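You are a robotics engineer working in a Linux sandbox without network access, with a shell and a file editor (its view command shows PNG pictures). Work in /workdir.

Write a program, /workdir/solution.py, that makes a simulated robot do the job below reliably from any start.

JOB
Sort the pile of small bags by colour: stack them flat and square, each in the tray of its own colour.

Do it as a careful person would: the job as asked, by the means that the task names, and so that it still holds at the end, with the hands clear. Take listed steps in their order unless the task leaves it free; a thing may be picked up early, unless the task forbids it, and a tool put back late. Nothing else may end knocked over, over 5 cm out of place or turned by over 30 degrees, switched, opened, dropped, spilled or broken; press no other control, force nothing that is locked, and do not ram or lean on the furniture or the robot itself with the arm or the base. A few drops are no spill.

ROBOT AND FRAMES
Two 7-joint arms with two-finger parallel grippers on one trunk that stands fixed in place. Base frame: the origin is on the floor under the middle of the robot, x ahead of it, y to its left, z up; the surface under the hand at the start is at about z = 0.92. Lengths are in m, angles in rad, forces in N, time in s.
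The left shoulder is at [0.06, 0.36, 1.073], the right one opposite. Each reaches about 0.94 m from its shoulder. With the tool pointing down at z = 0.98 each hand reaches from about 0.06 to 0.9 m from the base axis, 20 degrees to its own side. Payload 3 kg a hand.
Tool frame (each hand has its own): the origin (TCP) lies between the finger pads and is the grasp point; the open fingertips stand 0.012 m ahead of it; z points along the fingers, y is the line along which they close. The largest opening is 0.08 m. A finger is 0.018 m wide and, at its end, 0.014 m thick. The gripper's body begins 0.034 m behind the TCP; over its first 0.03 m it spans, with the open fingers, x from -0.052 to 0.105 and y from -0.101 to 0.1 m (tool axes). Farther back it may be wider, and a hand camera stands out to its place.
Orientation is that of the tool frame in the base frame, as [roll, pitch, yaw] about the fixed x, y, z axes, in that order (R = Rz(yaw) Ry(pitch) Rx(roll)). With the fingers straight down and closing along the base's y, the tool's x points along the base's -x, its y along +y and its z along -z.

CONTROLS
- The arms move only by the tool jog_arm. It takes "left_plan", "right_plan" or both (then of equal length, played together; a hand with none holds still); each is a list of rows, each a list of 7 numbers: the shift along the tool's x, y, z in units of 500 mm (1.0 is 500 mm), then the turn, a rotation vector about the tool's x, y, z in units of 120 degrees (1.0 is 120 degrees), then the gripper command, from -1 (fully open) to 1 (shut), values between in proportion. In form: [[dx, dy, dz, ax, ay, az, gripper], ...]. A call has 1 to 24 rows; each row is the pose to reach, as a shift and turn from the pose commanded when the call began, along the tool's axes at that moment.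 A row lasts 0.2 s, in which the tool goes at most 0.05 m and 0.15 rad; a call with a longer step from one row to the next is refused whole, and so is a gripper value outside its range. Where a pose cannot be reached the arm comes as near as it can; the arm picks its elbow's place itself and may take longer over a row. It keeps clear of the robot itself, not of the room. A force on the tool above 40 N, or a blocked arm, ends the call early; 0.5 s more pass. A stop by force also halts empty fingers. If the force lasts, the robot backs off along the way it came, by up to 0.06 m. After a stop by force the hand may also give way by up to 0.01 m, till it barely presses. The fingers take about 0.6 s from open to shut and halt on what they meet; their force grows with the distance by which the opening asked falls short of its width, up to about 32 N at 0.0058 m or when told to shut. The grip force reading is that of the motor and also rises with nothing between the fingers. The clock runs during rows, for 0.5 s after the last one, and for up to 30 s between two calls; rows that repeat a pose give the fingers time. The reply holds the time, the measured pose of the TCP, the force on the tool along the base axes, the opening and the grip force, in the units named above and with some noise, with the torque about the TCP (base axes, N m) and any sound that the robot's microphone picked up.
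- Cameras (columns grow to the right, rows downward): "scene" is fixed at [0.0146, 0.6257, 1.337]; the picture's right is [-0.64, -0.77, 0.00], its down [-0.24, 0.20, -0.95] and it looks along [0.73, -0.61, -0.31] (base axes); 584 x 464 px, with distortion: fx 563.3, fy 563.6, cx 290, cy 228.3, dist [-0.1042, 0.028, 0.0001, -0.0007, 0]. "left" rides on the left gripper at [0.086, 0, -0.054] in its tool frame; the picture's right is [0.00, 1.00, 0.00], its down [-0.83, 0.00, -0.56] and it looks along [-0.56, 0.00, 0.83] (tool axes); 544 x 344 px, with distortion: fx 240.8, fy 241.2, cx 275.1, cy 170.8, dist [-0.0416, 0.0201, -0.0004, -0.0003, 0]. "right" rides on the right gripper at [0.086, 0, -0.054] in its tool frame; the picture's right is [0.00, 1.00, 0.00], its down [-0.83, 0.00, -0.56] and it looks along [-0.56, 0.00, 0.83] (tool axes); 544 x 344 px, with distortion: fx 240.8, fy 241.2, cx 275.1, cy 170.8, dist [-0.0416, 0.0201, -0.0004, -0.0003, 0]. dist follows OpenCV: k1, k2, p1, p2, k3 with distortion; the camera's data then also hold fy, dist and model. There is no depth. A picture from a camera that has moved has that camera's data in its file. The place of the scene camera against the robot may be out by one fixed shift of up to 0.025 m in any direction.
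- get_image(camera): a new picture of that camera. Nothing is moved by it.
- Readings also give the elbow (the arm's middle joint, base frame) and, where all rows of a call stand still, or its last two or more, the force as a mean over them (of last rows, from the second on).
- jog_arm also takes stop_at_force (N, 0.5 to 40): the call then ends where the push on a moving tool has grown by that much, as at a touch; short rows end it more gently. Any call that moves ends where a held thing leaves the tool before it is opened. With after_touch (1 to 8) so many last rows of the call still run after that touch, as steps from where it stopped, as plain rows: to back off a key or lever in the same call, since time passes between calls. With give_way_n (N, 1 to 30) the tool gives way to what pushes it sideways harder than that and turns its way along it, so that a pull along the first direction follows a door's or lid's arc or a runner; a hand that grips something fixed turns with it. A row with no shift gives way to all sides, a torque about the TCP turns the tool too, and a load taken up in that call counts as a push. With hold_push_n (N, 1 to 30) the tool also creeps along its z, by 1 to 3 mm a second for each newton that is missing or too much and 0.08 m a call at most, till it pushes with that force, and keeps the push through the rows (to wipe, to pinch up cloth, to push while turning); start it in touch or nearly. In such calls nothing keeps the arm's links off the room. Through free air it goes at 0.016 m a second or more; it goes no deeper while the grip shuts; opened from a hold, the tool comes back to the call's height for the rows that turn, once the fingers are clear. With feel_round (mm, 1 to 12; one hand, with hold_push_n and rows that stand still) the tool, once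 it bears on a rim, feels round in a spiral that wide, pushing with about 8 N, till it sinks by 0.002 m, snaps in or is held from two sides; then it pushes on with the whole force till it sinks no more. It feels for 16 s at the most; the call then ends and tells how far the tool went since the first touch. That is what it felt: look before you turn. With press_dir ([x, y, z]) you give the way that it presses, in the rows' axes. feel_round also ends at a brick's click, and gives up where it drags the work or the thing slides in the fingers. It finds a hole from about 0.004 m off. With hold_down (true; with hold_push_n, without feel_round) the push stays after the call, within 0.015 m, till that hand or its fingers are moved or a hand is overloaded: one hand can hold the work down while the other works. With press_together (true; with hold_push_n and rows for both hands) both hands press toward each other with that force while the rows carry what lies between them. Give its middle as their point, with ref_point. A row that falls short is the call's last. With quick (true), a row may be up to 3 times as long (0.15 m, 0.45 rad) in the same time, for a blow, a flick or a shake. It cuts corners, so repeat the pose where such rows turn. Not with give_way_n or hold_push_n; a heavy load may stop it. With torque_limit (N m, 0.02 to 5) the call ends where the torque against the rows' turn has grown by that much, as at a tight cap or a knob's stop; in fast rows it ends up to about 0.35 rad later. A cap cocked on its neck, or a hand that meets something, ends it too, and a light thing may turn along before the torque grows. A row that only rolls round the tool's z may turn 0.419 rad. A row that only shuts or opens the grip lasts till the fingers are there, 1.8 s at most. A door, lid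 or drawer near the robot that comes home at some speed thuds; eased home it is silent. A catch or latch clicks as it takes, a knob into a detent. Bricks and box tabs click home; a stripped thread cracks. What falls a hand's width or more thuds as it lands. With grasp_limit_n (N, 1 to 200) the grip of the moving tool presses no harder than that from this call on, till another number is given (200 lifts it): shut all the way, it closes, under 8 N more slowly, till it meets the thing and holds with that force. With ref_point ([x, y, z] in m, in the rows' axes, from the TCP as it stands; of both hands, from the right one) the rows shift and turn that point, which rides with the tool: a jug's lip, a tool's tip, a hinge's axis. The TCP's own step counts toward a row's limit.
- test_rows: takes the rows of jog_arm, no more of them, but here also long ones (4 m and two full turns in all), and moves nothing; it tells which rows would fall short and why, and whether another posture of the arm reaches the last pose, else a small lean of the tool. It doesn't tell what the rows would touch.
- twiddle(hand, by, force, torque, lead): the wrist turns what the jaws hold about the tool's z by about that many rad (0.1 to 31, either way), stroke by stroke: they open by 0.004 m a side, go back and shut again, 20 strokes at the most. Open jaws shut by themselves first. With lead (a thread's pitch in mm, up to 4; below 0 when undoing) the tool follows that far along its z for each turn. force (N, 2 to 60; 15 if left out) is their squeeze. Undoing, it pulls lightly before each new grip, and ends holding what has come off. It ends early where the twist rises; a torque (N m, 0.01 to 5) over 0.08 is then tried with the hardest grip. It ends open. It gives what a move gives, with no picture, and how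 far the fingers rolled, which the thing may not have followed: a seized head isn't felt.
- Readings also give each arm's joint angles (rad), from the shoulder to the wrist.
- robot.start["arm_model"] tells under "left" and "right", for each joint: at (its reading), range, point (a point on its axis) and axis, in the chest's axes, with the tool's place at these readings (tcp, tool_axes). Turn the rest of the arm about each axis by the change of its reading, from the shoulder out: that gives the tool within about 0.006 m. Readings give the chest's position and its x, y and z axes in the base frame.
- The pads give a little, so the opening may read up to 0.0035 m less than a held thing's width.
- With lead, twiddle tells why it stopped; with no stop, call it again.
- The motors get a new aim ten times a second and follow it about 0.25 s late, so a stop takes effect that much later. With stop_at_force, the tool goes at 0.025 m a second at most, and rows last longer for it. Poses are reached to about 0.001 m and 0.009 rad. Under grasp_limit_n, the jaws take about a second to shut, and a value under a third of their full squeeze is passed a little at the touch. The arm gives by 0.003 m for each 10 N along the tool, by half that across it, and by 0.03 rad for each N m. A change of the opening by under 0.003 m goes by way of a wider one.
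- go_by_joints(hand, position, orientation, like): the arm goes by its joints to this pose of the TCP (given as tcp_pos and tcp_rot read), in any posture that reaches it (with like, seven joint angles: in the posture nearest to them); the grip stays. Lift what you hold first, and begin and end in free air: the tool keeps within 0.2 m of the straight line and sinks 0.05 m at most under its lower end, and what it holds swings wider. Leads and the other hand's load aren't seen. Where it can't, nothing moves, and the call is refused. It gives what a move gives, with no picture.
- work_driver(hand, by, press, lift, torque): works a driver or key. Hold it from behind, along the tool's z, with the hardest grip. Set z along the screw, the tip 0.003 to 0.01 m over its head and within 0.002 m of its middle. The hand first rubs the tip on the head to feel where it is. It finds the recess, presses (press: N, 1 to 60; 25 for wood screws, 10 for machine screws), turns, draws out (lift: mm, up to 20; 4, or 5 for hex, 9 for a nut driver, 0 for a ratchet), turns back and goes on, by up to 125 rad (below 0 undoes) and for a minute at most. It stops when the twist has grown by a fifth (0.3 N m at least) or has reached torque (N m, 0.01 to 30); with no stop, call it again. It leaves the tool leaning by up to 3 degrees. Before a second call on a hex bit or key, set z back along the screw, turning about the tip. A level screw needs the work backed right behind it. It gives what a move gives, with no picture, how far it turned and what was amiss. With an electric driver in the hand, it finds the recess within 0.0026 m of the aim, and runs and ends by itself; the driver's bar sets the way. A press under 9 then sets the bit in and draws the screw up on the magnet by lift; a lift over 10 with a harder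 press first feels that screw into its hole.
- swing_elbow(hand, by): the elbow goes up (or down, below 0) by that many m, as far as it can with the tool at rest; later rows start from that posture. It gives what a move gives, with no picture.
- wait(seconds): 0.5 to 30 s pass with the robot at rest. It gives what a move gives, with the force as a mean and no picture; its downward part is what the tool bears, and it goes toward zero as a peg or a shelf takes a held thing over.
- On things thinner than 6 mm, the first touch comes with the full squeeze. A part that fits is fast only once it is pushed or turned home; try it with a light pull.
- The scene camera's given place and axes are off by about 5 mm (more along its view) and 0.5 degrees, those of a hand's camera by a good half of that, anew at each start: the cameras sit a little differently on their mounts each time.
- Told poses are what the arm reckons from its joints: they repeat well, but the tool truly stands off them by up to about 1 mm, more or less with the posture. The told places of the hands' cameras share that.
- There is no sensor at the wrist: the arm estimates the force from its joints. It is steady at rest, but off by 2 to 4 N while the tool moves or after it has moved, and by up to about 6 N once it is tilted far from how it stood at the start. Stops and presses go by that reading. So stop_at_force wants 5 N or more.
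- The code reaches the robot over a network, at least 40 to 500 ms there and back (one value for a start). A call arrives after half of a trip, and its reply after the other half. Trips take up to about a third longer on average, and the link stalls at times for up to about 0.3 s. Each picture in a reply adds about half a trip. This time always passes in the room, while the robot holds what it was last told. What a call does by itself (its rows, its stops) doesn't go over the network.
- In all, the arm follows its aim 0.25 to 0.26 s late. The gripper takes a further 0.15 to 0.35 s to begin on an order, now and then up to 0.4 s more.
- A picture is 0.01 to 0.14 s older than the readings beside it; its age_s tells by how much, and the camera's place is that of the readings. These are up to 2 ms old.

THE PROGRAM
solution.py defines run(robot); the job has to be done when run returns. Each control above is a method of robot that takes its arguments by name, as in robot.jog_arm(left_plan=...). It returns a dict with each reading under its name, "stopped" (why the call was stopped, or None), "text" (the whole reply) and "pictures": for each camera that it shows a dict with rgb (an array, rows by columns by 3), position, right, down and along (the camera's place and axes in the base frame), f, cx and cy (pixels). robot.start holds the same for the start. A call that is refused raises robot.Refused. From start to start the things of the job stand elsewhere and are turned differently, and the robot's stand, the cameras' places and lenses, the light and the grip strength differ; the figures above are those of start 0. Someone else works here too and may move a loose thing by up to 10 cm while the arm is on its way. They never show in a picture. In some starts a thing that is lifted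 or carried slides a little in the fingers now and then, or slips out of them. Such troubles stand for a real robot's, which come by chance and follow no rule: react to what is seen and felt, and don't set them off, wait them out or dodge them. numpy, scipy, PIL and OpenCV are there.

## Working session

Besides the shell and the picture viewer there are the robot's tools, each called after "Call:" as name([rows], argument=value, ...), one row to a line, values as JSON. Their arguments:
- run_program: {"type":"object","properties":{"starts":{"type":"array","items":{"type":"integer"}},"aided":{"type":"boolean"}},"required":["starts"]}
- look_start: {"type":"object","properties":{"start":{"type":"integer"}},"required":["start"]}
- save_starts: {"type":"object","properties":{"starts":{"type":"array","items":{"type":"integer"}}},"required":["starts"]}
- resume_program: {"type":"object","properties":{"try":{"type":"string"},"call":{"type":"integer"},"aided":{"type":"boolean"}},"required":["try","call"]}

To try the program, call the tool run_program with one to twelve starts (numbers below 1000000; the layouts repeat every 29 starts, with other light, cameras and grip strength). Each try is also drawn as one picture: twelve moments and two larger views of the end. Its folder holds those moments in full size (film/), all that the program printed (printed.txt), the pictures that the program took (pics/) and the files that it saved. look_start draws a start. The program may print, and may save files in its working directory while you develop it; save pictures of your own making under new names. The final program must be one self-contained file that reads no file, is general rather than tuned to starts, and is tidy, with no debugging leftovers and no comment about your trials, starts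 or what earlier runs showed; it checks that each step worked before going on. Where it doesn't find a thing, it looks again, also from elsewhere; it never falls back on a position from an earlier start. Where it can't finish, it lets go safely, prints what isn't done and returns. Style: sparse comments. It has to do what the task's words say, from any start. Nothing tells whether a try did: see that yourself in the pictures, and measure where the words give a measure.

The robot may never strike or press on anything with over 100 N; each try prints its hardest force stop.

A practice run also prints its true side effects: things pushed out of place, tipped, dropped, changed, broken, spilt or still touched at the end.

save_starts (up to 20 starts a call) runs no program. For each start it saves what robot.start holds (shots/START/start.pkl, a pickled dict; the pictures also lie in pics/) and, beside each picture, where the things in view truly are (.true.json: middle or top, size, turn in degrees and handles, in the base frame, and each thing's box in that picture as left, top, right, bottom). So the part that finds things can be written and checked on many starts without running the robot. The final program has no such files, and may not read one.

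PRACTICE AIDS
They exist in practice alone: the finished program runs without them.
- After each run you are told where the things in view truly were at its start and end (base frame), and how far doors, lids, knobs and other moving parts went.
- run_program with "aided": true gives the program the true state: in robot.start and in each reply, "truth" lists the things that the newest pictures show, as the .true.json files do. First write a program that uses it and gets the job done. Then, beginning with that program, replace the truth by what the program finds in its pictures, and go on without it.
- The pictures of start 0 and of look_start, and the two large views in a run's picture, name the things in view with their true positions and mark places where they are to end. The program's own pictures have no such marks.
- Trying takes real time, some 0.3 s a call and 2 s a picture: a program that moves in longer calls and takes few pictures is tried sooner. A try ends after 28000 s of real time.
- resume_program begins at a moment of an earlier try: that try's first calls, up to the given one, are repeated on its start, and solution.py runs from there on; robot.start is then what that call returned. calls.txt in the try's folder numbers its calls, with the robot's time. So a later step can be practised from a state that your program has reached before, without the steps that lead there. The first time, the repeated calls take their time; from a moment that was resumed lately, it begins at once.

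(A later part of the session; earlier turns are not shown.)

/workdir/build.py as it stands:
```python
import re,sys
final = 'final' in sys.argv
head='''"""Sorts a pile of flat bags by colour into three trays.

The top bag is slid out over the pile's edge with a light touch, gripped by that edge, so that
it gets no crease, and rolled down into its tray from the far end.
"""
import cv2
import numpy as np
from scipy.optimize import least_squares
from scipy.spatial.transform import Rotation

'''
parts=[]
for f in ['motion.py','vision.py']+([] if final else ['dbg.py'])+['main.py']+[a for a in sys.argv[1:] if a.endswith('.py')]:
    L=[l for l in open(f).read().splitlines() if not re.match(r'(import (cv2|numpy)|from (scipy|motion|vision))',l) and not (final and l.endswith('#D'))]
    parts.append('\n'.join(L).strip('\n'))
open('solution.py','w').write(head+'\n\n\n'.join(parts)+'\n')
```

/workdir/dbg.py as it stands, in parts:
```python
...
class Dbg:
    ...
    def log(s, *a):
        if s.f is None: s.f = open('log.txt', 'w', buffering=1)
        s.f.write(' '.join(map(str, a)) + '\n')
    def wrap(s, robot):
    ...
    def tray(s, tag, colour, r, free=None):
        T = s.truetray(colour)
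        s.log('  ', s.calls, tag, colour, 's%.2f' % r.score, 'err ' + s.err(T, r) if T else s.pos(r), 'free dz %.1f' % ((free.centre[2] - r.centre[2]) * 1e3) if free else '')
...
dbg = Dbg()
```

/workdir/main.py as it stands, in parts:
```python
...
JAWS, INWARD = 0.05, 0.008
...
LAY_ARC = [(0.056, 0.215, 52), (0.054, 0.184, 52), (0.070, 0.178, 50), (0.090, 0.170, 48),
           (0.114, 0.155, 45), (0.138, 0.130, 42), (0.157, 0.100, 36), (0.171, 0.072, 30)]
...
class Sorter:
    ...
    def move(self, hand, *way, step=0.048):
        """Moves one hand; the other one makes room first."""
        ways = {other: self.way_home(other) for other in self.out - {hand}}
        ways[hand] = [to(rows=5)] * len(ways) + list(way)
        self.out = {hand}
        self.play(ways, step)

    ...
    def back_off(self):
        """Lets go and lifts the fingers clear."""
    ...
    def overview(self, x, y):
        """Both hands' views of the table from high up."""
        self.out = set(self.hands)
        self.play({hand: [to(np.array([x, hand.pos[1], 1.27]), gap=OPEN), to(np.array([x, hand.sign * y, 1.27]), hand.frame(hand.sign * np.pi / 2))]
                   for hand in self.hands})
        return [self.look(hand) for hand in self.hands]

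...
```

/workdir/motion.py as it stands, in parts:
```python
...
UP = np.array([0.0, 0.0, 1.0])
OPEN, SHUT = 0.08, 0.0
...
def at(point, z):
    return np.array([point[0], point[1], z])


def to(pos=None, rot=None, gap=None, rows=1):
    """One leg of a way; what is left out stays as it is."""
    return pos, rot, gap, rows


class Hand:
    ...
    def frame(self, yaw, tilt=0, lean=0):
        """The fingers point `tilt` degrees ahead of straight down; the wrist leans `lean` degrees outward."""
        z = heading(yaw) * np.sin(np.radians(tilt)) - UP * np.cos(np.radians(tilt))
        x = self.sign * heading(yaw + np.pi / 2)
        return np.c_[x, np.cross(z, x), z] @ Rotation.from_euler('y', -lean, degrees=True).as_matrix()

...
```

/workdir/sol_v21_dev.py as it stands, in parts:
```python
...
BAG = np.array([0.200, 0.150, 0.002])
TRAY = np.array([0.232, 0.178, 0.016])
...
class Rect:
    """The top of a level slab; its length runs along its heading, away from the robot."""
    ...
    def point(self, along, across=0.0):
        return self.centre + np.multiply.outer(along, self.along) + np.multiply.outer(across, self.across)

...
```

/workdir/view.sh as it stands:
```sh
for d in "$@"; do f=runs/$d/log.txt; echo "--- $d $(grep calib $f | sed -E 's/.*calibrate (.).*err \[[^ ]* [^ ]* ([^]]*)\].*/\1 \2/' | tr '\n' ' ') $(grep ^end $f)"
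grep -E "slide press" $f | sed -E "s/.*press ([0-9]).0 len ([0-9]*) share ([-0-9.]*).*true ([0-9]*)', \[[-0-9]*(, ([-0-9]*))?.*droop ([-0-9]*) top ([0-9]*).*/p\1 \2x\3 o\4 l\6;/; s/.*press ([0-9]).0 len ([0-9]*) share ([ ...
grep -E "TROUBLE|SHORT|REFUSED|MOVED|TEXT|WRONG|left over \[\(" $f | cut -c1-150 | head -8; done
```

```bash
cd /workdir && cp main.py main_v21.py && cp solution.py sol_v21_dev.py && bash view.sh 021_start39 021_start18 021_start130 021_start147 021_start167 021_start197; for s in 39 18 130 147 167 197; do echo "$s gaps: $(grep -E '^ +gap' runs/021_start$s/log.txt | awk '{print $2}' | tr '\n' ' ') | hovers $(grep -c hover runs/021_start$s/log.txt) | stack: $(grep stack runs/021_start$s/log.txt | awk '{print $3}' | tr '\n' ' ')"; done
```

```text
--- 021_start39    10 calibrate left [-0.4 -2.1  2.5  1.2  0.  -0.4] red s0.88 (0.550 -0.036 0.9697) -19.4     18 calibrate right [1.  3.2 2.7 1.7 3.  4. ] red s0.92 (0.549 -0.035 0.9678) -19.9   end 415.2
p2 24x1.10; p2 26x0.87; p2 25x1.12; p2 24x1.01; p2 30x0.90; p2 24x1.12; p2 28x0.85; p2 28x0.91; p2 25x1.04; p2 24x1.21; p2 25x0.91; 
--- 021_start18    10 calibrate left [-3.1 -0.6  0.3  1.6 -1.4 -1.5] red s0.89 (0.537 0.223 0.9679) -23.3     20 calibrate right [ 0.3  0.5 -4.6 -1.1  3.3  2. ] red s0.93 (0.537 0.223 0.9703) -23.2   end 469.7
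p2 24x0.82; p2 26x1.06; p2 24x0.95; p2 24x1.10; p2 30x1.05; p2 24x1.15; p2 27x0.85; p2 27x1.16; p2 22x1.15; p2 24x0.77; p2 7x0.93; p2 25x0.86; 
--- 021_start130    10 calibrate left [ 0.1 -0.   1.6  5.  -3.5 -0.8] red s0.88 (0.567 0.277 0.9707) -15.4     20 calibrate right [1.2 0.3 0.2 1.4 0.8 0.8] red s0.94 (0.567 0.277 0.9701) -15.5   end 489.2
p2 25x1.00; p2 26x0.92; p2 26x0.81; p2 25x0.93; p2 30x0.72; p2 9x1.07; p2 24x1.04; p2 28x0.96; p2 28x1.01; p2 24x1.01; p2 25x1.09; p2 26x1.00; 
--- 021_start147    10 calibrate left [-0.8 -2.7  3.2  1.5 -2.8 -0.5] red s0.92 (0.554 0.124 0.9700) -31.4     18 calibrate right [2.8 0.9 2.4 0.9 2.2 3.3] red s0.92 (0.555 0.124 0.9693) -31.7   end 447.6
p2 25x0.80; p2 25x0.83; p2 26x0.61; p2 10x1.12; p2 25x1.03; p2 30x0.97; p2 30x0.97; p2 29x1.04; p2 28x1.00; p2 24x1.01; p2 25x0.89; p2 25x0.96; 
--- 021_start167    10 calibrate left [ 3.4 -0.4  0.7  3.2 -7.1 -1.9] red s0.86 (0.475 0.031 0.9685) 2.3     20 calibrate right [ 3.9  1.6  8.8  0.8 -0.9  3.2] red s0.87 (0.476 0.030 0.9698) 2.1   end 432.6
p2 25x0.88; p2 25x0.75; p2 6x1.22; p2 25x0.98; p2 26x1.05; p2 30x0.95; p2 30x0.87; p2 27x1.00; p2 28x0.99; p2 25x1.07; p2 25x0.87; p2 25x1.04; 
--- 021_start197    10 calibrate left [-1.6 -2.3 -2.8  1.3 -4.3 -1.3] red s0.90 (0.549 0.162 0.9710) 31.1     20 calibrate right [ 3.  -0.8  3.6 -1.9 -0.   1.3] red s0.92 (0.549 0.162 0.9707) 30.9   end 451.0
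p2 25x0.69; p2 8x1.14; p2 26x0.77; p2 6x0.88; p2 26x0.80; p2 5x1.00; p2 25x0.49; p3 13x1.16; p2 30x0.94; p2 24x1.05; p2 27x0.93; p2 28x1.02; p2 24x1.00; p2 25x1.03; p2 25x0.99; 
39 gaps: 0.0018 0.0018 0.0018 0.0018 0.0018 0.0018 0.0018 0.0018 0.0018 0.0018 0.0018  | hovers 11 | stack: s0.50 s0.99 s0.50 s0.53 s0.98 s0.55 s0.50 s0.50 s0.99 s0.62 s0.72 
18 gaps: 0.0019 0.0019 0.0019 0.0019 0.0019 0.0019 0.0019 0.0019 0.0019 0.0019 0.0019  | hovers 11 | stack: s1.00 s0.50 s0.50 s0.99 s0.48 s1.00 s0.83 s0.85 s0.50 s1.00 s0.98 
130 gaps: 0.0019 0.0019 0.0019 0.0019 0.0019 0.0019 0.0019 0.0019 0.0019 0.0019 0.0019  | hovers 11 | stack: s1.00 s0.93 s0.99 s1.00 s0.75 s0.77 s0.99 s0.96 s0.93 s0.90 s0.84 
147 gaps: 0.0019 0.0019 0.0019 0.0019 0.0019 0.0019 0.0019 0.0019 0.0019 0.0019 0.0019  | hovers 11 | stack: s0.82 s1.00 s0.65 s1.00 s0.84 s1.00 s1.00 s1.00 s0.99 s1.00 s1.00 
167 gaps: 0.0019 0.0019 0.0019 0.0019 0.0019 0.0019 0.0019 0.0019 0.0019 0.0019 0.0019  | hovers 11 | stack: s0.99 s0.51 s1.00 s1.00 s0.61 s1.00 s0.74 s0.54 s0.92 s1.00 s0.50 
197 gaps: 0.002 0.002 0.002 0.002 0.002 0.002 0.002 0.002 0.002 0.002 0.002  | hovers 11 | stack: s1.00 s1.00 s1.00 s1.00 s0.99 s1.00 s1.00 s1.00 s0.99 s1.00 s1.00 
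```

```bash
cd /workdir && head -16 runs/021_start147/log.txt | cut -c1-140; sed -n '24,32p' runs/021_start147/calls.txt; cat > e13.py <<'EOF'
def restore(robot):
    J = Sorter(robot)
    J.hands[0].mount = np.array([-0.8, -2.7, 3.2, 1.5, -2.8, -0.5]) / 1e3
    J.hands[1].mount = np.array([2.8, 0.9, 2.4, 0.9, 2.2, 3.3]) / 1e3
    J.trays = {c: Rect([0.827, y, 0.935], 0, TRAY) for c, y in (('green', 0.163), ('blue', -0.024), ('red', -0.211))}
    J.pile = Rect([0.555, 0.124, 0.9696], np.radians(-31.7), BAG)
    hand = J.hands[1]; J.out = {hand}; hand.aim = (hand.pos, hand.rot, SHUT)
    return J, hand

def drop(J, hand, phase):
    bag = Rect(J.pile.point(-0.022), J.pile.yaw, BAG); tray = J.trays['red']
    lift = [to(bag.point(along, -hand.sign * INWARD) + up * UP, hand.frame(bag.yaw, 50)) for along, up in ((-0.04, 0.12), (0, 0.2))]
    hover = to(tray.point(-0.12, -hand.sign * INWARD) + 0.24 * UP, hand.frame(tray.yaw, 50))
    end = at(tray.point(0.1, -hand.sign * INWARD), 0.924)
    arc = [to(end - back * tray.along + up * UP, hand.frame(tray.yaw, tilt)) for back, up, tilt in LAY_ARC]
    poses = hand.poses([*lift, hover, *arc], 0.048); dbg.log(len(poses), [np.round(p[0], 2).tolist() for p in poses])
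    way = [to(p, r, SHUT if i < phase - 1 else 0.02) for i, (p, r, g) in enumerate(poses[:phase + 2])]
    try: J.move(hand, *way)
    except Trouble: pass
    J.robot.wait(seconds=1.5)

def run(robot):
    robot = dbg.wrap(robot)
    J, hand = restore(robot)
    drop(J, hand, PHASE)
    J.back_off(); J.overview(0.48, 0.18)
PHASE = 8
EOF
python3 build.py e13.py
```

```text
   4 survey red s0.96 (0.819 -0.214 0.9357) -0.3 
   4 survey green s0.58 (0.826 0.162 0.9380) -0.2 
   4 survey blue s0.32 (0.810 -0.026 0.9357) 0.4 
   4 survey red s0.86 (0.553 0.124 0.9738) -31.4 
   10 calibrate left [-0.8 -2.7  3.2  1.5 -2.8 -0.5] red s0.92 (0.554 0.124 0.9700) -31.4 
   12 inspect green s0.98 (0.827 0.162 0.9347) 0.1 free dz -0.0
   18 calibrate right [2.8 0.9 2.4 0.9 2.2 3.3] red s0.92 (0.555 0.124 0.9693) -31.7 
   20 inspect red s0.99 (0.827 -0.212 0.9330) -0.1 free dz -0.1
   22 inspect blue s1.00 (0.827 -0.025 0.9343) -0.1 free dz -0.1
   24 top red s0.99 (0.554 0.124 0.9695) -31.6 free dz -0.3
== red right slider right t 34.3
   27 slide press 2.0 len 25 share 0.80 s1.00 follower None over 21 
   gap 0.0019
   30 hover gap 0.0019 red s0.33 (0.827 -0.212 0.9350) -0.1 
   34 inspect red s0.99 (0.827 -0.212 0.9330) -0.1 free dz -0.1
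   34 stack s0.82 [0.7 0.2 -7.2] -0.6 TRUE 
24 41.6 s jog_arm
25 48.5 s jog_arm
26 48.7 s get_image
27 53.3 s jog_arm
28 57.2 s jog_arm
29 57.4 s get_image
30 61.4 s jog_arm
31 63.7 s jog_arm
32 65.3 s jog_arm
```

```bash
cd /workdir && ls && cat build.py && wc -l main.py motion.py vision.py dbg.py
```

```text
build.py
c1.py
camside.py
colstat.py
colstat2.py
dbg.py
e1.py
e10.py
e11.py
e12.py
e13.py
e2.py
e3.py
e4.py
e5.py
e6.py
e7.py
e8.py
e9.py
h1.py
h2.py
kin.py
lib.py
main.py
main_v15.py
main_v18.py
main_v21.py
mont.py
motion.py
pics
q1.py
reach.py
reach2.py
reach3.py
reach4.py
reach5.py
rod.py
runs
shots
shots.py
sol_v18_dev.py
sol_v21_dev.py
solution.py
start0
summ.py
t1.py
t2.py
v
view.sh
vision.py
import re,sys
final = 'final' in sys.argv
head='''"""Sorts a pile of flat bags by colour into three trays.

The top bag is slid out over the pile's edge with a light touch, gripped by that edge, so that
it gets no crease, and rolled down into its tray from the far end.
"""
import cv2
import numpy as np
from scipy.optimize import least_squares
from scipy.spatial.transform import Rotation

'''
parts=[]
for f in ['motion.py','vision.py']+([] if final else ['dbg.py'])+['main.py']+[a for a in sys.argv[1:] if a.endswith('.py')]:
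    L=[l for l in open(f).read().splitlines() if not re.match(r'(import (cv2|numpy)|from (scipy|motion|vision))',l) and not (final and l.endswith('#D'))]
    parts.append('\n'.join(L).strip('\n'))
open('solution.py','w').write(head+'\n\n\n'.join(parts)+'\n')
  392 main.py
   76 motion.py
  187 vision.py
   76 dbg.py
  731 total
```

```bash
cd /workdir && cat main.py
```

```text
import numpy as np
from motion import *
from vision import *

RIM, FLOOR, THICK = 0.016, 0.004, 0.002
OVERHANG, FARTHEST = 0.021, 0.045
STROKE, YIELD, PRESS, TIPPING = 0.009, 0.85, 0.002, -12
JAWS, INWARD = 0.05, 0.008
# Laying a hanging bag down: the hand's distance from the bag's far end, its height and its tilt.
LAY_ARC = [(0.056, 0.215, 52), (0.054, 0.184, 52), (0.070, 0.178, 50), (0.090, 0.170, 48),
           (0.114, 0.155, 45), (0.138, 0.130, 42), (0.157, 0.100, 36), (0.171, 0.072, 30)]


class Trouble(Exception):
    pass


class Sorter:
    def __init__(self, robot):
        self.robot = robot
        self.hands = [Hand(side, robot.start) for side in ('left', 'right')]
        self.out = set(self.hands)
        self.trays = {}
        self.stacked = dict.fromkeys(PAINT, 0)
        self.pile = None
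        self.front = None  # the foremost point of the bags under the top one

    # Moving and looking

    def play(self, ways, step=0.048):
        plans = {hand: hand.poses(way, step) for hand, way in ways.items()}
        length = max(map(len, plans.values()))
        plans = {hand: plan + plan[-1:] * (length - len(plan)) for hand, plan in plans.items()}
        for first in range(0, length, 24):
            part = {hand: plan[first:first + 24] for hand, plan in plans.items()}
            try:
                reply = self.robot.jog_arm(**{hand.side + '_plan': [hand.row(pose) for pose in poses] for hand, poses in part.items()})
            except self.robot.Refused as refusal:
                raise Trouble(f'a move was refused: {refusal}')
            for hand in self.hands:
                hand.read(reply)
            short = reply['stopped'] or any(np.linalg.norm(hand.pos - poses[-1][0]) > 0.008 for hand, poses in part.items())
            dbg.moved(reply, part, short)  #D
            for hand, poses in part.items():
                hand.aim = (hand.pos, hand.rot, SHUT if hand.holding() else min(hand.gap, OPEN)) if short else poses[-1]
            if short:
                self.out |= set(part)
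                raise Trouble('an arm was stopped on its way')

    def way_home(self, hand):
        pos = hand.aim[0]
        return [to(np.array([0.44, pos[1], max(pos[2], 1.2)]), gap=OPEN), to(np.array([0.42, hand.sign * 0.45, 1.25]))]

    def move(self, hand, *way, step=0.048):
        """Moves one hand; the other one makes room first."""
        ways = {other: self.way_home(other) for other in self.out - {hand}}
        ways[hand] = [to(rows=5)] * len(ways) + list(way)
        self.out = {hand}
        self.play(ways, step)

    def raise_elbow(self, hand):
        """Puts the arm back into its upright posture, from which it drifts round by round."""
        pos, rot, _ = hand.aim
        reach = pos - hand.shoulder
        like = [np.arctan2(reach[1], reach[0]), 0, 0, 1.9, 0, 1.3, hand.joints[6]]
        try:
            reply = self.robot.go_by_joints(hand=hand.side, position=pos.tolist(), like=[float(angle) for angle in like],
                                            orientation=Rotation.from_matrix(rot).as_euler('xyz').tolist())
        except self.robot.Refused:
            dbg.log('!! REFUSED go_by_joints')  #D
            return
        hand.read(reply)
        dbg.moved(reply, {hand: [hand.aim]}, reply['stopped'])  #D
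        if np.linalg.norm(hand.pos - pos) > 0.004:
            hand.aim = (hand.pos, hand.rot, hand.aim[2])

    def back_off(self):
        """Lets go and lifts the fingers clear."""
        for hand in list(self.out):
            for way in ([to(gap=OPEN), to()] * hand.holding(), [to(hand.aim[0] - 0.04 * hand.aim[1][:, 2])], [to(gap=OPEN)]):
                if way:
                    try:
                        self.play({hand: way})
                    except Trouble:
                        pass

    def look(self, hand):
        return View(self.robot.get_image(camera=hand.side)['pictures'][hand.side], hand.mount)

    # Finding the things

    def overview(self, x, y):
        """Both hands' views of the table from high up."""
        self.out = set(self.hands)
        self.play({hand: [to(np.array([x, hand.pos[1], 1.27]), gap=OPEN), to(np.array([x, hand.sign * y, 1.27]), hand.frame(hand.sign * np.pi / 2))]
                   for hand in self.hands})
        return [self.look(hand) for hand in self.hands]

    def survey(self):
        """Finds the trays and the pile, and gives the top bag's colour."""
        for x, y in ((0.42, 0.25), (0.48, 0.18), (0.36, 0.33)):
            views = self.overview(x, y)
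            anywhere = Rect([0.7, 0, TABLE + RIM], 0, TRAY)
            for colour in PAINT:
                found = [self.find_tray(view, colour, view.search(view.tray(colour), anywhere, 0.45, 0.6, cell=0.005)) for view in views]
                tray = max(found, key=lambda rect: rect.score)
                dbg.tray('survey', colour, tray)  #D
                if tray.score > 0.3:
                    self.trays[colour] = tray
            piles = [self.find_pile(view) for view in views]
            colour, bag = max(filter(None, piles), key=lambda pile: pile[1].score, default=(None, None))
            if len(self.trays) == len(PAINT) and bag and bag.score > 0.4:
                dbg.bag('survey', colour, bag)  #D
                self.pile = bag
                return colour
        raise Trouble('the pile and the three trays were not all found')

    def find_tray(self, view, colour, guess, reach=0.02):
        guess = Rect(at(guess.centre, TABLE + RIM), guess.yaw, TRAY)
        return view.fit(view.paint[colour], view.search(view.tray(colour), guess, reach, 0.05 + 2 * reach), 0.001)

    def find_pile(self, view):
        """The colour and place of the largest bag outside the trays, at whatever height."""
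        for colour, patch in view.patches(TABLE + 0.04, self.trays.values())[:1]:
            centre = view.origin + (patch.centre - view.origin) / np.sqrt(patch.score)
            if patch.score > 0.6 and centre[2] > TABLE - 0.02:
                return colour, view.fit(view.bag[colour], view.search(view.bag[colour], Rect(centre, patch.yaw, BAG), 0.03, 0.2), 0.02)

    def over_pile(self, hand):
        """The pose for a look at the pile, leaning outward as far as the arm's reach asks."""
        for lean in range(0, 30, 5):
            pos = self.pile.point(-0.04, hand.sign * (0.025 + 0.002 * lean)) + 0.14 * UP
            rot = hand.frame(self.pile.yaw, 0, lean)
            if hand.slack(pos, rot) > 0.03:
                break
        return to(hand.within_reach(pos, rot)[0], rot, OPEN)

    def calibrate(self, hand, colour):
        """Corrects the hand's camera by three views of the top bag, which also gives the pile's height."""
        for _ in range(3):
            views = []
            for leg in (hand.within_reach(self.pile.centre + [-0.055, 0, 0.16], hand.frame(hand.sign * np.pi / 2)),
                        self.over_pile(hand),
                        hand.within_reach(self.pile.point(-0.14, hand.sign * 0.02) + 0.1 * UP, hand.frame(self.pile.yaw, 35))):
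                self.move(hand, leg)
                views.append(self.look(hand))
            mount, bag = find_mount(views, colour, self.pile)
            dbg.bag('calibrate %s %s' % (hand.side, np.round(mount * 1e3, 1)), colour, bag)  #D
            if bag.score > 0.7:
                hand.mount, self.pile = mount, bag
                return
            colour, self.pile = self.find_pile(views[1]) or (colour, self.pile)
        raise Trouble('the top bag could not be measured')

    def top_bag(self, hand):
        """Looks at the pile. Gives the view, and the top bag's colour and place if one is left."""
        for _ in range(3):
            self.move(hand, self.over_pile(hand))
            if abs(hand.joints[2]) > 0.9:
                self.raise_elbow(hand)
            view = self.look(hand)
            patches = [patch for patch in view.patches(self.pile.centre[2], self.trays.values())
                       if patch[1].score > 0.25 and np.linalg.norm(patch[1].centre - self.pile.centre) < 0.16]
            if not patches:
                return view, None, None
            colour, patch = patches[0]
            bag = view.fit(view.bag[colour], view.search(view.bag[colour], Rect(patch.centre, patch.yaw, BAG), 0.04, 0.25, far=0.3))
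            dbg.bag('top', colour, bag, view.fit(view.bag[colour], bag, 0.01))  #D
            along, across = self.pile.local(bag.centre)
            slid = FARTHEST * (self.front is not None)
            if -0.015 - slid < along < 0.015 and abs(across) < 0.03 and bag.score > 0.3:
                return view, colour, bag
            self.pile, self.front = bag, None
        raise Trouble('the top bag of the pile could not be made out')

    def hand_for(self, colour):
        tray = self.trays[colour]
        return max(self.hands, key=lambda hand: hand.slack(at(tray.point(0.045), TABLE + 0.22), hand.frame(tray.yaw, 52)))

    def inspect(self, hand, colour, *first):
        """Looks into a tray from close by and notes where it stands."""
        for reach in (0.03, 0.12, 0.12):
            tray = self.trays[colour]
            self.move(hand, *first, to(*hand.within_reach(tray.point(-0.08) + 0.16 * UP, hand.frame(tray.yaw, 20, -8))[:2], OPEN))
            first, view = (), self.look(hand)
            found = self.find_tray(view, colour, tray, reach)
            dbg.tray('inspect', colour, found, view.fit(view.paint[colour], found, 0.01))  #D
            if found.score > 0.25:
                self.trays[colour] = found
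            if found.score > 0.5:
                return view
        raise Trouble(f'the {colour} tray could not be made out')

    # Taking a bag

    def inch(self, hand, bag, length, press):
        """Arches the top bag between the fingertips, then lifts the near one, so that it springs toward the robot.

        The two fingers push against each other, so the bags below stay where they are. They stay
        over the middle of the pile as long as that keeps them off the bag's handle.
        """
        level, tipped = hand.frame(bag.yaw), hand.frame(bag.yaw, TIPPING)
        strokes = int(np.ceil(length / YIELD / STROKE))
        gap = OPEN - 2 * length / YIELD / strokes
        way = []
        for done in np.arange(strokes) * length / strokes:
            middle = bag.point(min(bag.local(self.pile.centre)[0], 0.01 - done)) - press * UP
            tcp, pivot = middle + TIP * UP, middle + (gap / 2 + FINGER_THICKNESS) * bag.along
            raised = pivot + tipped @ level.T @ (tcp - pivot)
            way += [to(tcp + 0.014 * UP, level, OPEN, 2), to(tcp + 0.004 * UP), to(tcp), to(), to(gap=gap), to(raised, tipped, rows=2), to(), to(raised + 0.016 * UP)]
        try:
            self.move(hand, *way, self.over_pile(hand))
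        except Trouble:
            self.back_off()
            self.move(hand, self.over_pile(hand))
            self.raise_elbow(hand)

    def follow(self, view, colour, bag, shift):
        """Finds the top bag again after it may have come nearer by up to `shift`."""
        guess = Rect(bag.point(-shift / 2), bag.yaw, BAG)
        found = view.fit(view.bag[colour], view.search(view.bag[colour], guess, 0.012 + shift / 2, 0.15, far=0))
        if found.score < 0.3:
            raise Trouble('the top bag was lost from sight')
        return found

    def slide_out(self, hand, before, colour, bag):
        """Works the top bag toward the robot till its edge stands clear of the others, but not off the pile."""
        press = PRESS
        for _ in range(6):
            missing = min(OVERHANG - bag.local(self.front)[0] - BAG[0] / 2, FARTHEST - bag.local(self.pile.centre)[0])
            if missing <= 0:
                return bag
            length = min(missing + 0.005, 0.03)
            self.inch(hand, bag, length, press)
            view = self.look(hand)
            moved = self.follow(view, colour, bag, length)
            share = -bag.local(moved.centre)[0] / length
            follower = view.follower(before, moved)
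            dbg.slide(press, colour, moved, length, share, follower, self.front)  #D
            if follower is not None:
                self.front = min(self.front, follower, key=lambda point: point @ bag.along)
            bag, press = moved, PRESS + 0.001 * (share < 0.6)
        raise Trouble('the top bag would not slide off the others')

    def grip(self, hand, bag, deeper):
        """Slips the lower finger under the overhanging edge, raises it and shuts. Gives the number of bags felt."""
        edge = bag.point(-BAG[0] / 2, -hand.sign * INWARD) - 0.001 * UP

        def lip(ahead, up, tilt, rows=1):
            rot = hand.frame(bag.yaw, tilt)
            pad = edge + ahead * bag.along + up * UP
            return to(pad + (0.015 - TIP) * rot[:, 2] + JAWS / 2 * hand.sign * rot[:, 1], rot, JAWS, rows)

        self.move(hand, lip(-0.025, 0.03, 30), lip(-0.012, -deeper, 30, 2), lip(0.003, -deeper, 30, 2), lip(0.008, 0.022, 45, 3), to(), to(gap=SHUT), to())
        dbg.log('   gap', hand.gap)  #D
        count = int(np.digitize(hand.gap, [0.001, 0.0024]))
        if count != 1:
            self.move(hand, to(gap=JAWS), to(rows=2), lip(-0.012, 0.005, 30, 3), lip(-0.03, 0.005, 30), lip(-0.03, 0.05, 30))
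        return count

    def slider(self, carrier):
        """The hand that carries the bag also slides it out, unless that is at the end of its reach."""
        def slack(hand):
            return hand.slack(self.pile.point(0.012) + 0.02 * UP, hand.frame(self.pile.yaw, TIPPING))

        return carrier if slack(carrier) > 0.05 else max(self.hands, key=slack)

    def take(self, hand, before, colour, bag):
        """Gets the near edge of the top bag, and of no other, into the hand."""
        slider = self.slider(hand)
        if self.front is None:
            self.front = before.pile_front(bag)
        bag = self.slide_out(slider, before, colour, bag)
        for attempt in range(3):
            if attempt or slider is not hand:
                self.move(hand, self.over_pile(hand))
                self.raise_elbow(hand)
                bag = self.follow(self.look(hand), colour, bag, 0.01)
                dbg.bag('again', colour, bag)  #D
            count = self.grip(hand, bag, 0.003 * attempt)
            if count == 1:
                self.front = None
                return bag
            if count > 1:
                self.move(slider, self.over_pile(slider))
                before = self.look(slider)
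                bag = self.follow(before, colour, bag, 0.01)
                self.front = bag.point(0.01 - BAG[0] / 2)
                bag = self.slide_out(slider, before, colour, bag)
        raise Trouble('the top bag could not be gripped')

    # Putting it down

    def hover(self, hand, colour, *first):
        """Brings the hanging bag to its tray and makes sure that the tray still stands there."""
        for _ in range(4):
            tray = self.trays[colour]
            self.move(hand, *first, to(tray.point(-0.12, -hand.sign * INWARD) + 0.24 * UP, hand.frame(tray.yaw, 50)))
            if not hand.holding():
                raise Trouble('a bag slipped out')
            first, view = (), self.look(hand)
            found = max((self.find_tray(view, colour, tray, reach) for reach in (0.006, 0.12)), key=lambda rect: rect.score)
            dbg.tray('hover gap %.4f' % hand.gap, colour, found)  #D
            if found.score > 0.12:
                if np.abs(tray.local(found.centre)).max() < 0.005 and abs(found.yaw - tray.yaw) < 0.04:
                    return tray
                self.trays[colour] = found
        raise Trouble(f'the {colour} tray is not where it was')

    def lay(self, hand, place):
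        """Sets the hanging bag's far end down and rolls the rest after it; gives the way to let go and leave."""
        end = place.point(BAG[0] / 2, -hand.sign * INWARD)
        arc = [to(end - back * place.along + up * UP, hand.frame(place.yaw, tilt)) for back, up, tilt in LAY_ARC]
        self.move(hand, arc[0], to(rows=2), to(*arc[1][:2], rows=2), *arc[2:], step=0.04)
        if not hand.holding():
            raise Trouble('a bag slipped out')
        self.move(hand, to(gap=OPEN))
        return to(hand.aim[0] - 0.03 * place.along + 0.012 * UP, rows=2)

    def carry(self, hand, colour, bag):
        lift = [to(bag.point(along, -hand.sign * INWARD) + up * UP, hand.frame(bag.yaw, 50)) for along, up in ((-0.04, 0.12), (0, 0.2))]
        try:
            tray = self.hover(hand, colour, *lift)
            level = TABLE + FLOOR + THICK * self.stacked[colour]
            leave = self.lay(hand, Rect(at(tray.centre, level), tray.yaw, BAG))
        except Trouble:
            if hand.holding():
                self.move(hand, to(at(hand.pos, self.pile.centre[2] + 0.23)))
                self.move(hand, self.lay(hand, self.pile))
            else:
                self.pile.centre[2] -= THICK
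            raise
        self.pile.centre[2] -= THICK
        self.stacked[colour] += 1
        view = self.inspect(hand, colour, leave)
        tray = self.trays[colour]
        stack = view.fit(view.bag[colour], view.search(view.bag[colour], Rect(at(tray.centre, level + THICK), tray.yaw, BAG), 0.03, 0.2))
        dbg.stack(colour, tray, stack)  #D

    def sort(self):
        colour = self.survey()
        heights = []
        for hand in self.hands:
            self.calibrate(hand, colour)
            heights.append(self.pile.centre[2])
            for own in PAINT:
                if self.hand_for(own) is hand:
                    self.inspect(hand, own)
        self.pile.centre[2] = np.mean(heights)
        failures = 0
        while True:
            try:
                view, colour, bag = self.top_bag(hand)
                if colour is None:
                    return
                carrier = self.hand_for(colour)
                if self.slider(carrier) is not hand:
                    hand = self.slider(carrier)
                    continue
                dbg.log('==', colour, carrier.side, 'slider', hand.side, 't', dbg.time)  #D
                hand = carrier
                self.carry(hand, colour, self.take(hand, view, colour, bag))
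            except Trouble as trouble:
                dbg.log('TROUBLE', trouble)  #D
                failures += 1
                if failures > 5:
                    raise
                self.back_off()

    def park(self):
        for hand in list(self.out):
            for _ in range(3):
                try:
                    self.play({hand: self.way_home(hand)})
                    break
                except Trouble:
                    self.back_off()


def run(robot):
    robot = dbg.wrap(robot)  #D
    sorter = Sorter(robot)
    try:
        sorter.sort()
        for view in sorter.overview(0.48, 0.18): dbg.log('left over', [(c, round(p.score, 2), p.centre.round(2).tolist()) for c, p in view.patches(TABLE, sorter.trays.values())[:3]])  #D
        dbg.final()  #D
    except Trouble as trouble:
        print('Not done:', trouble)
        dbg.log('TROUBLE', trouble)  #D
        sorter.back_off()
    sorter.park()
    dbg.log('end', dbg.time)  #D
```

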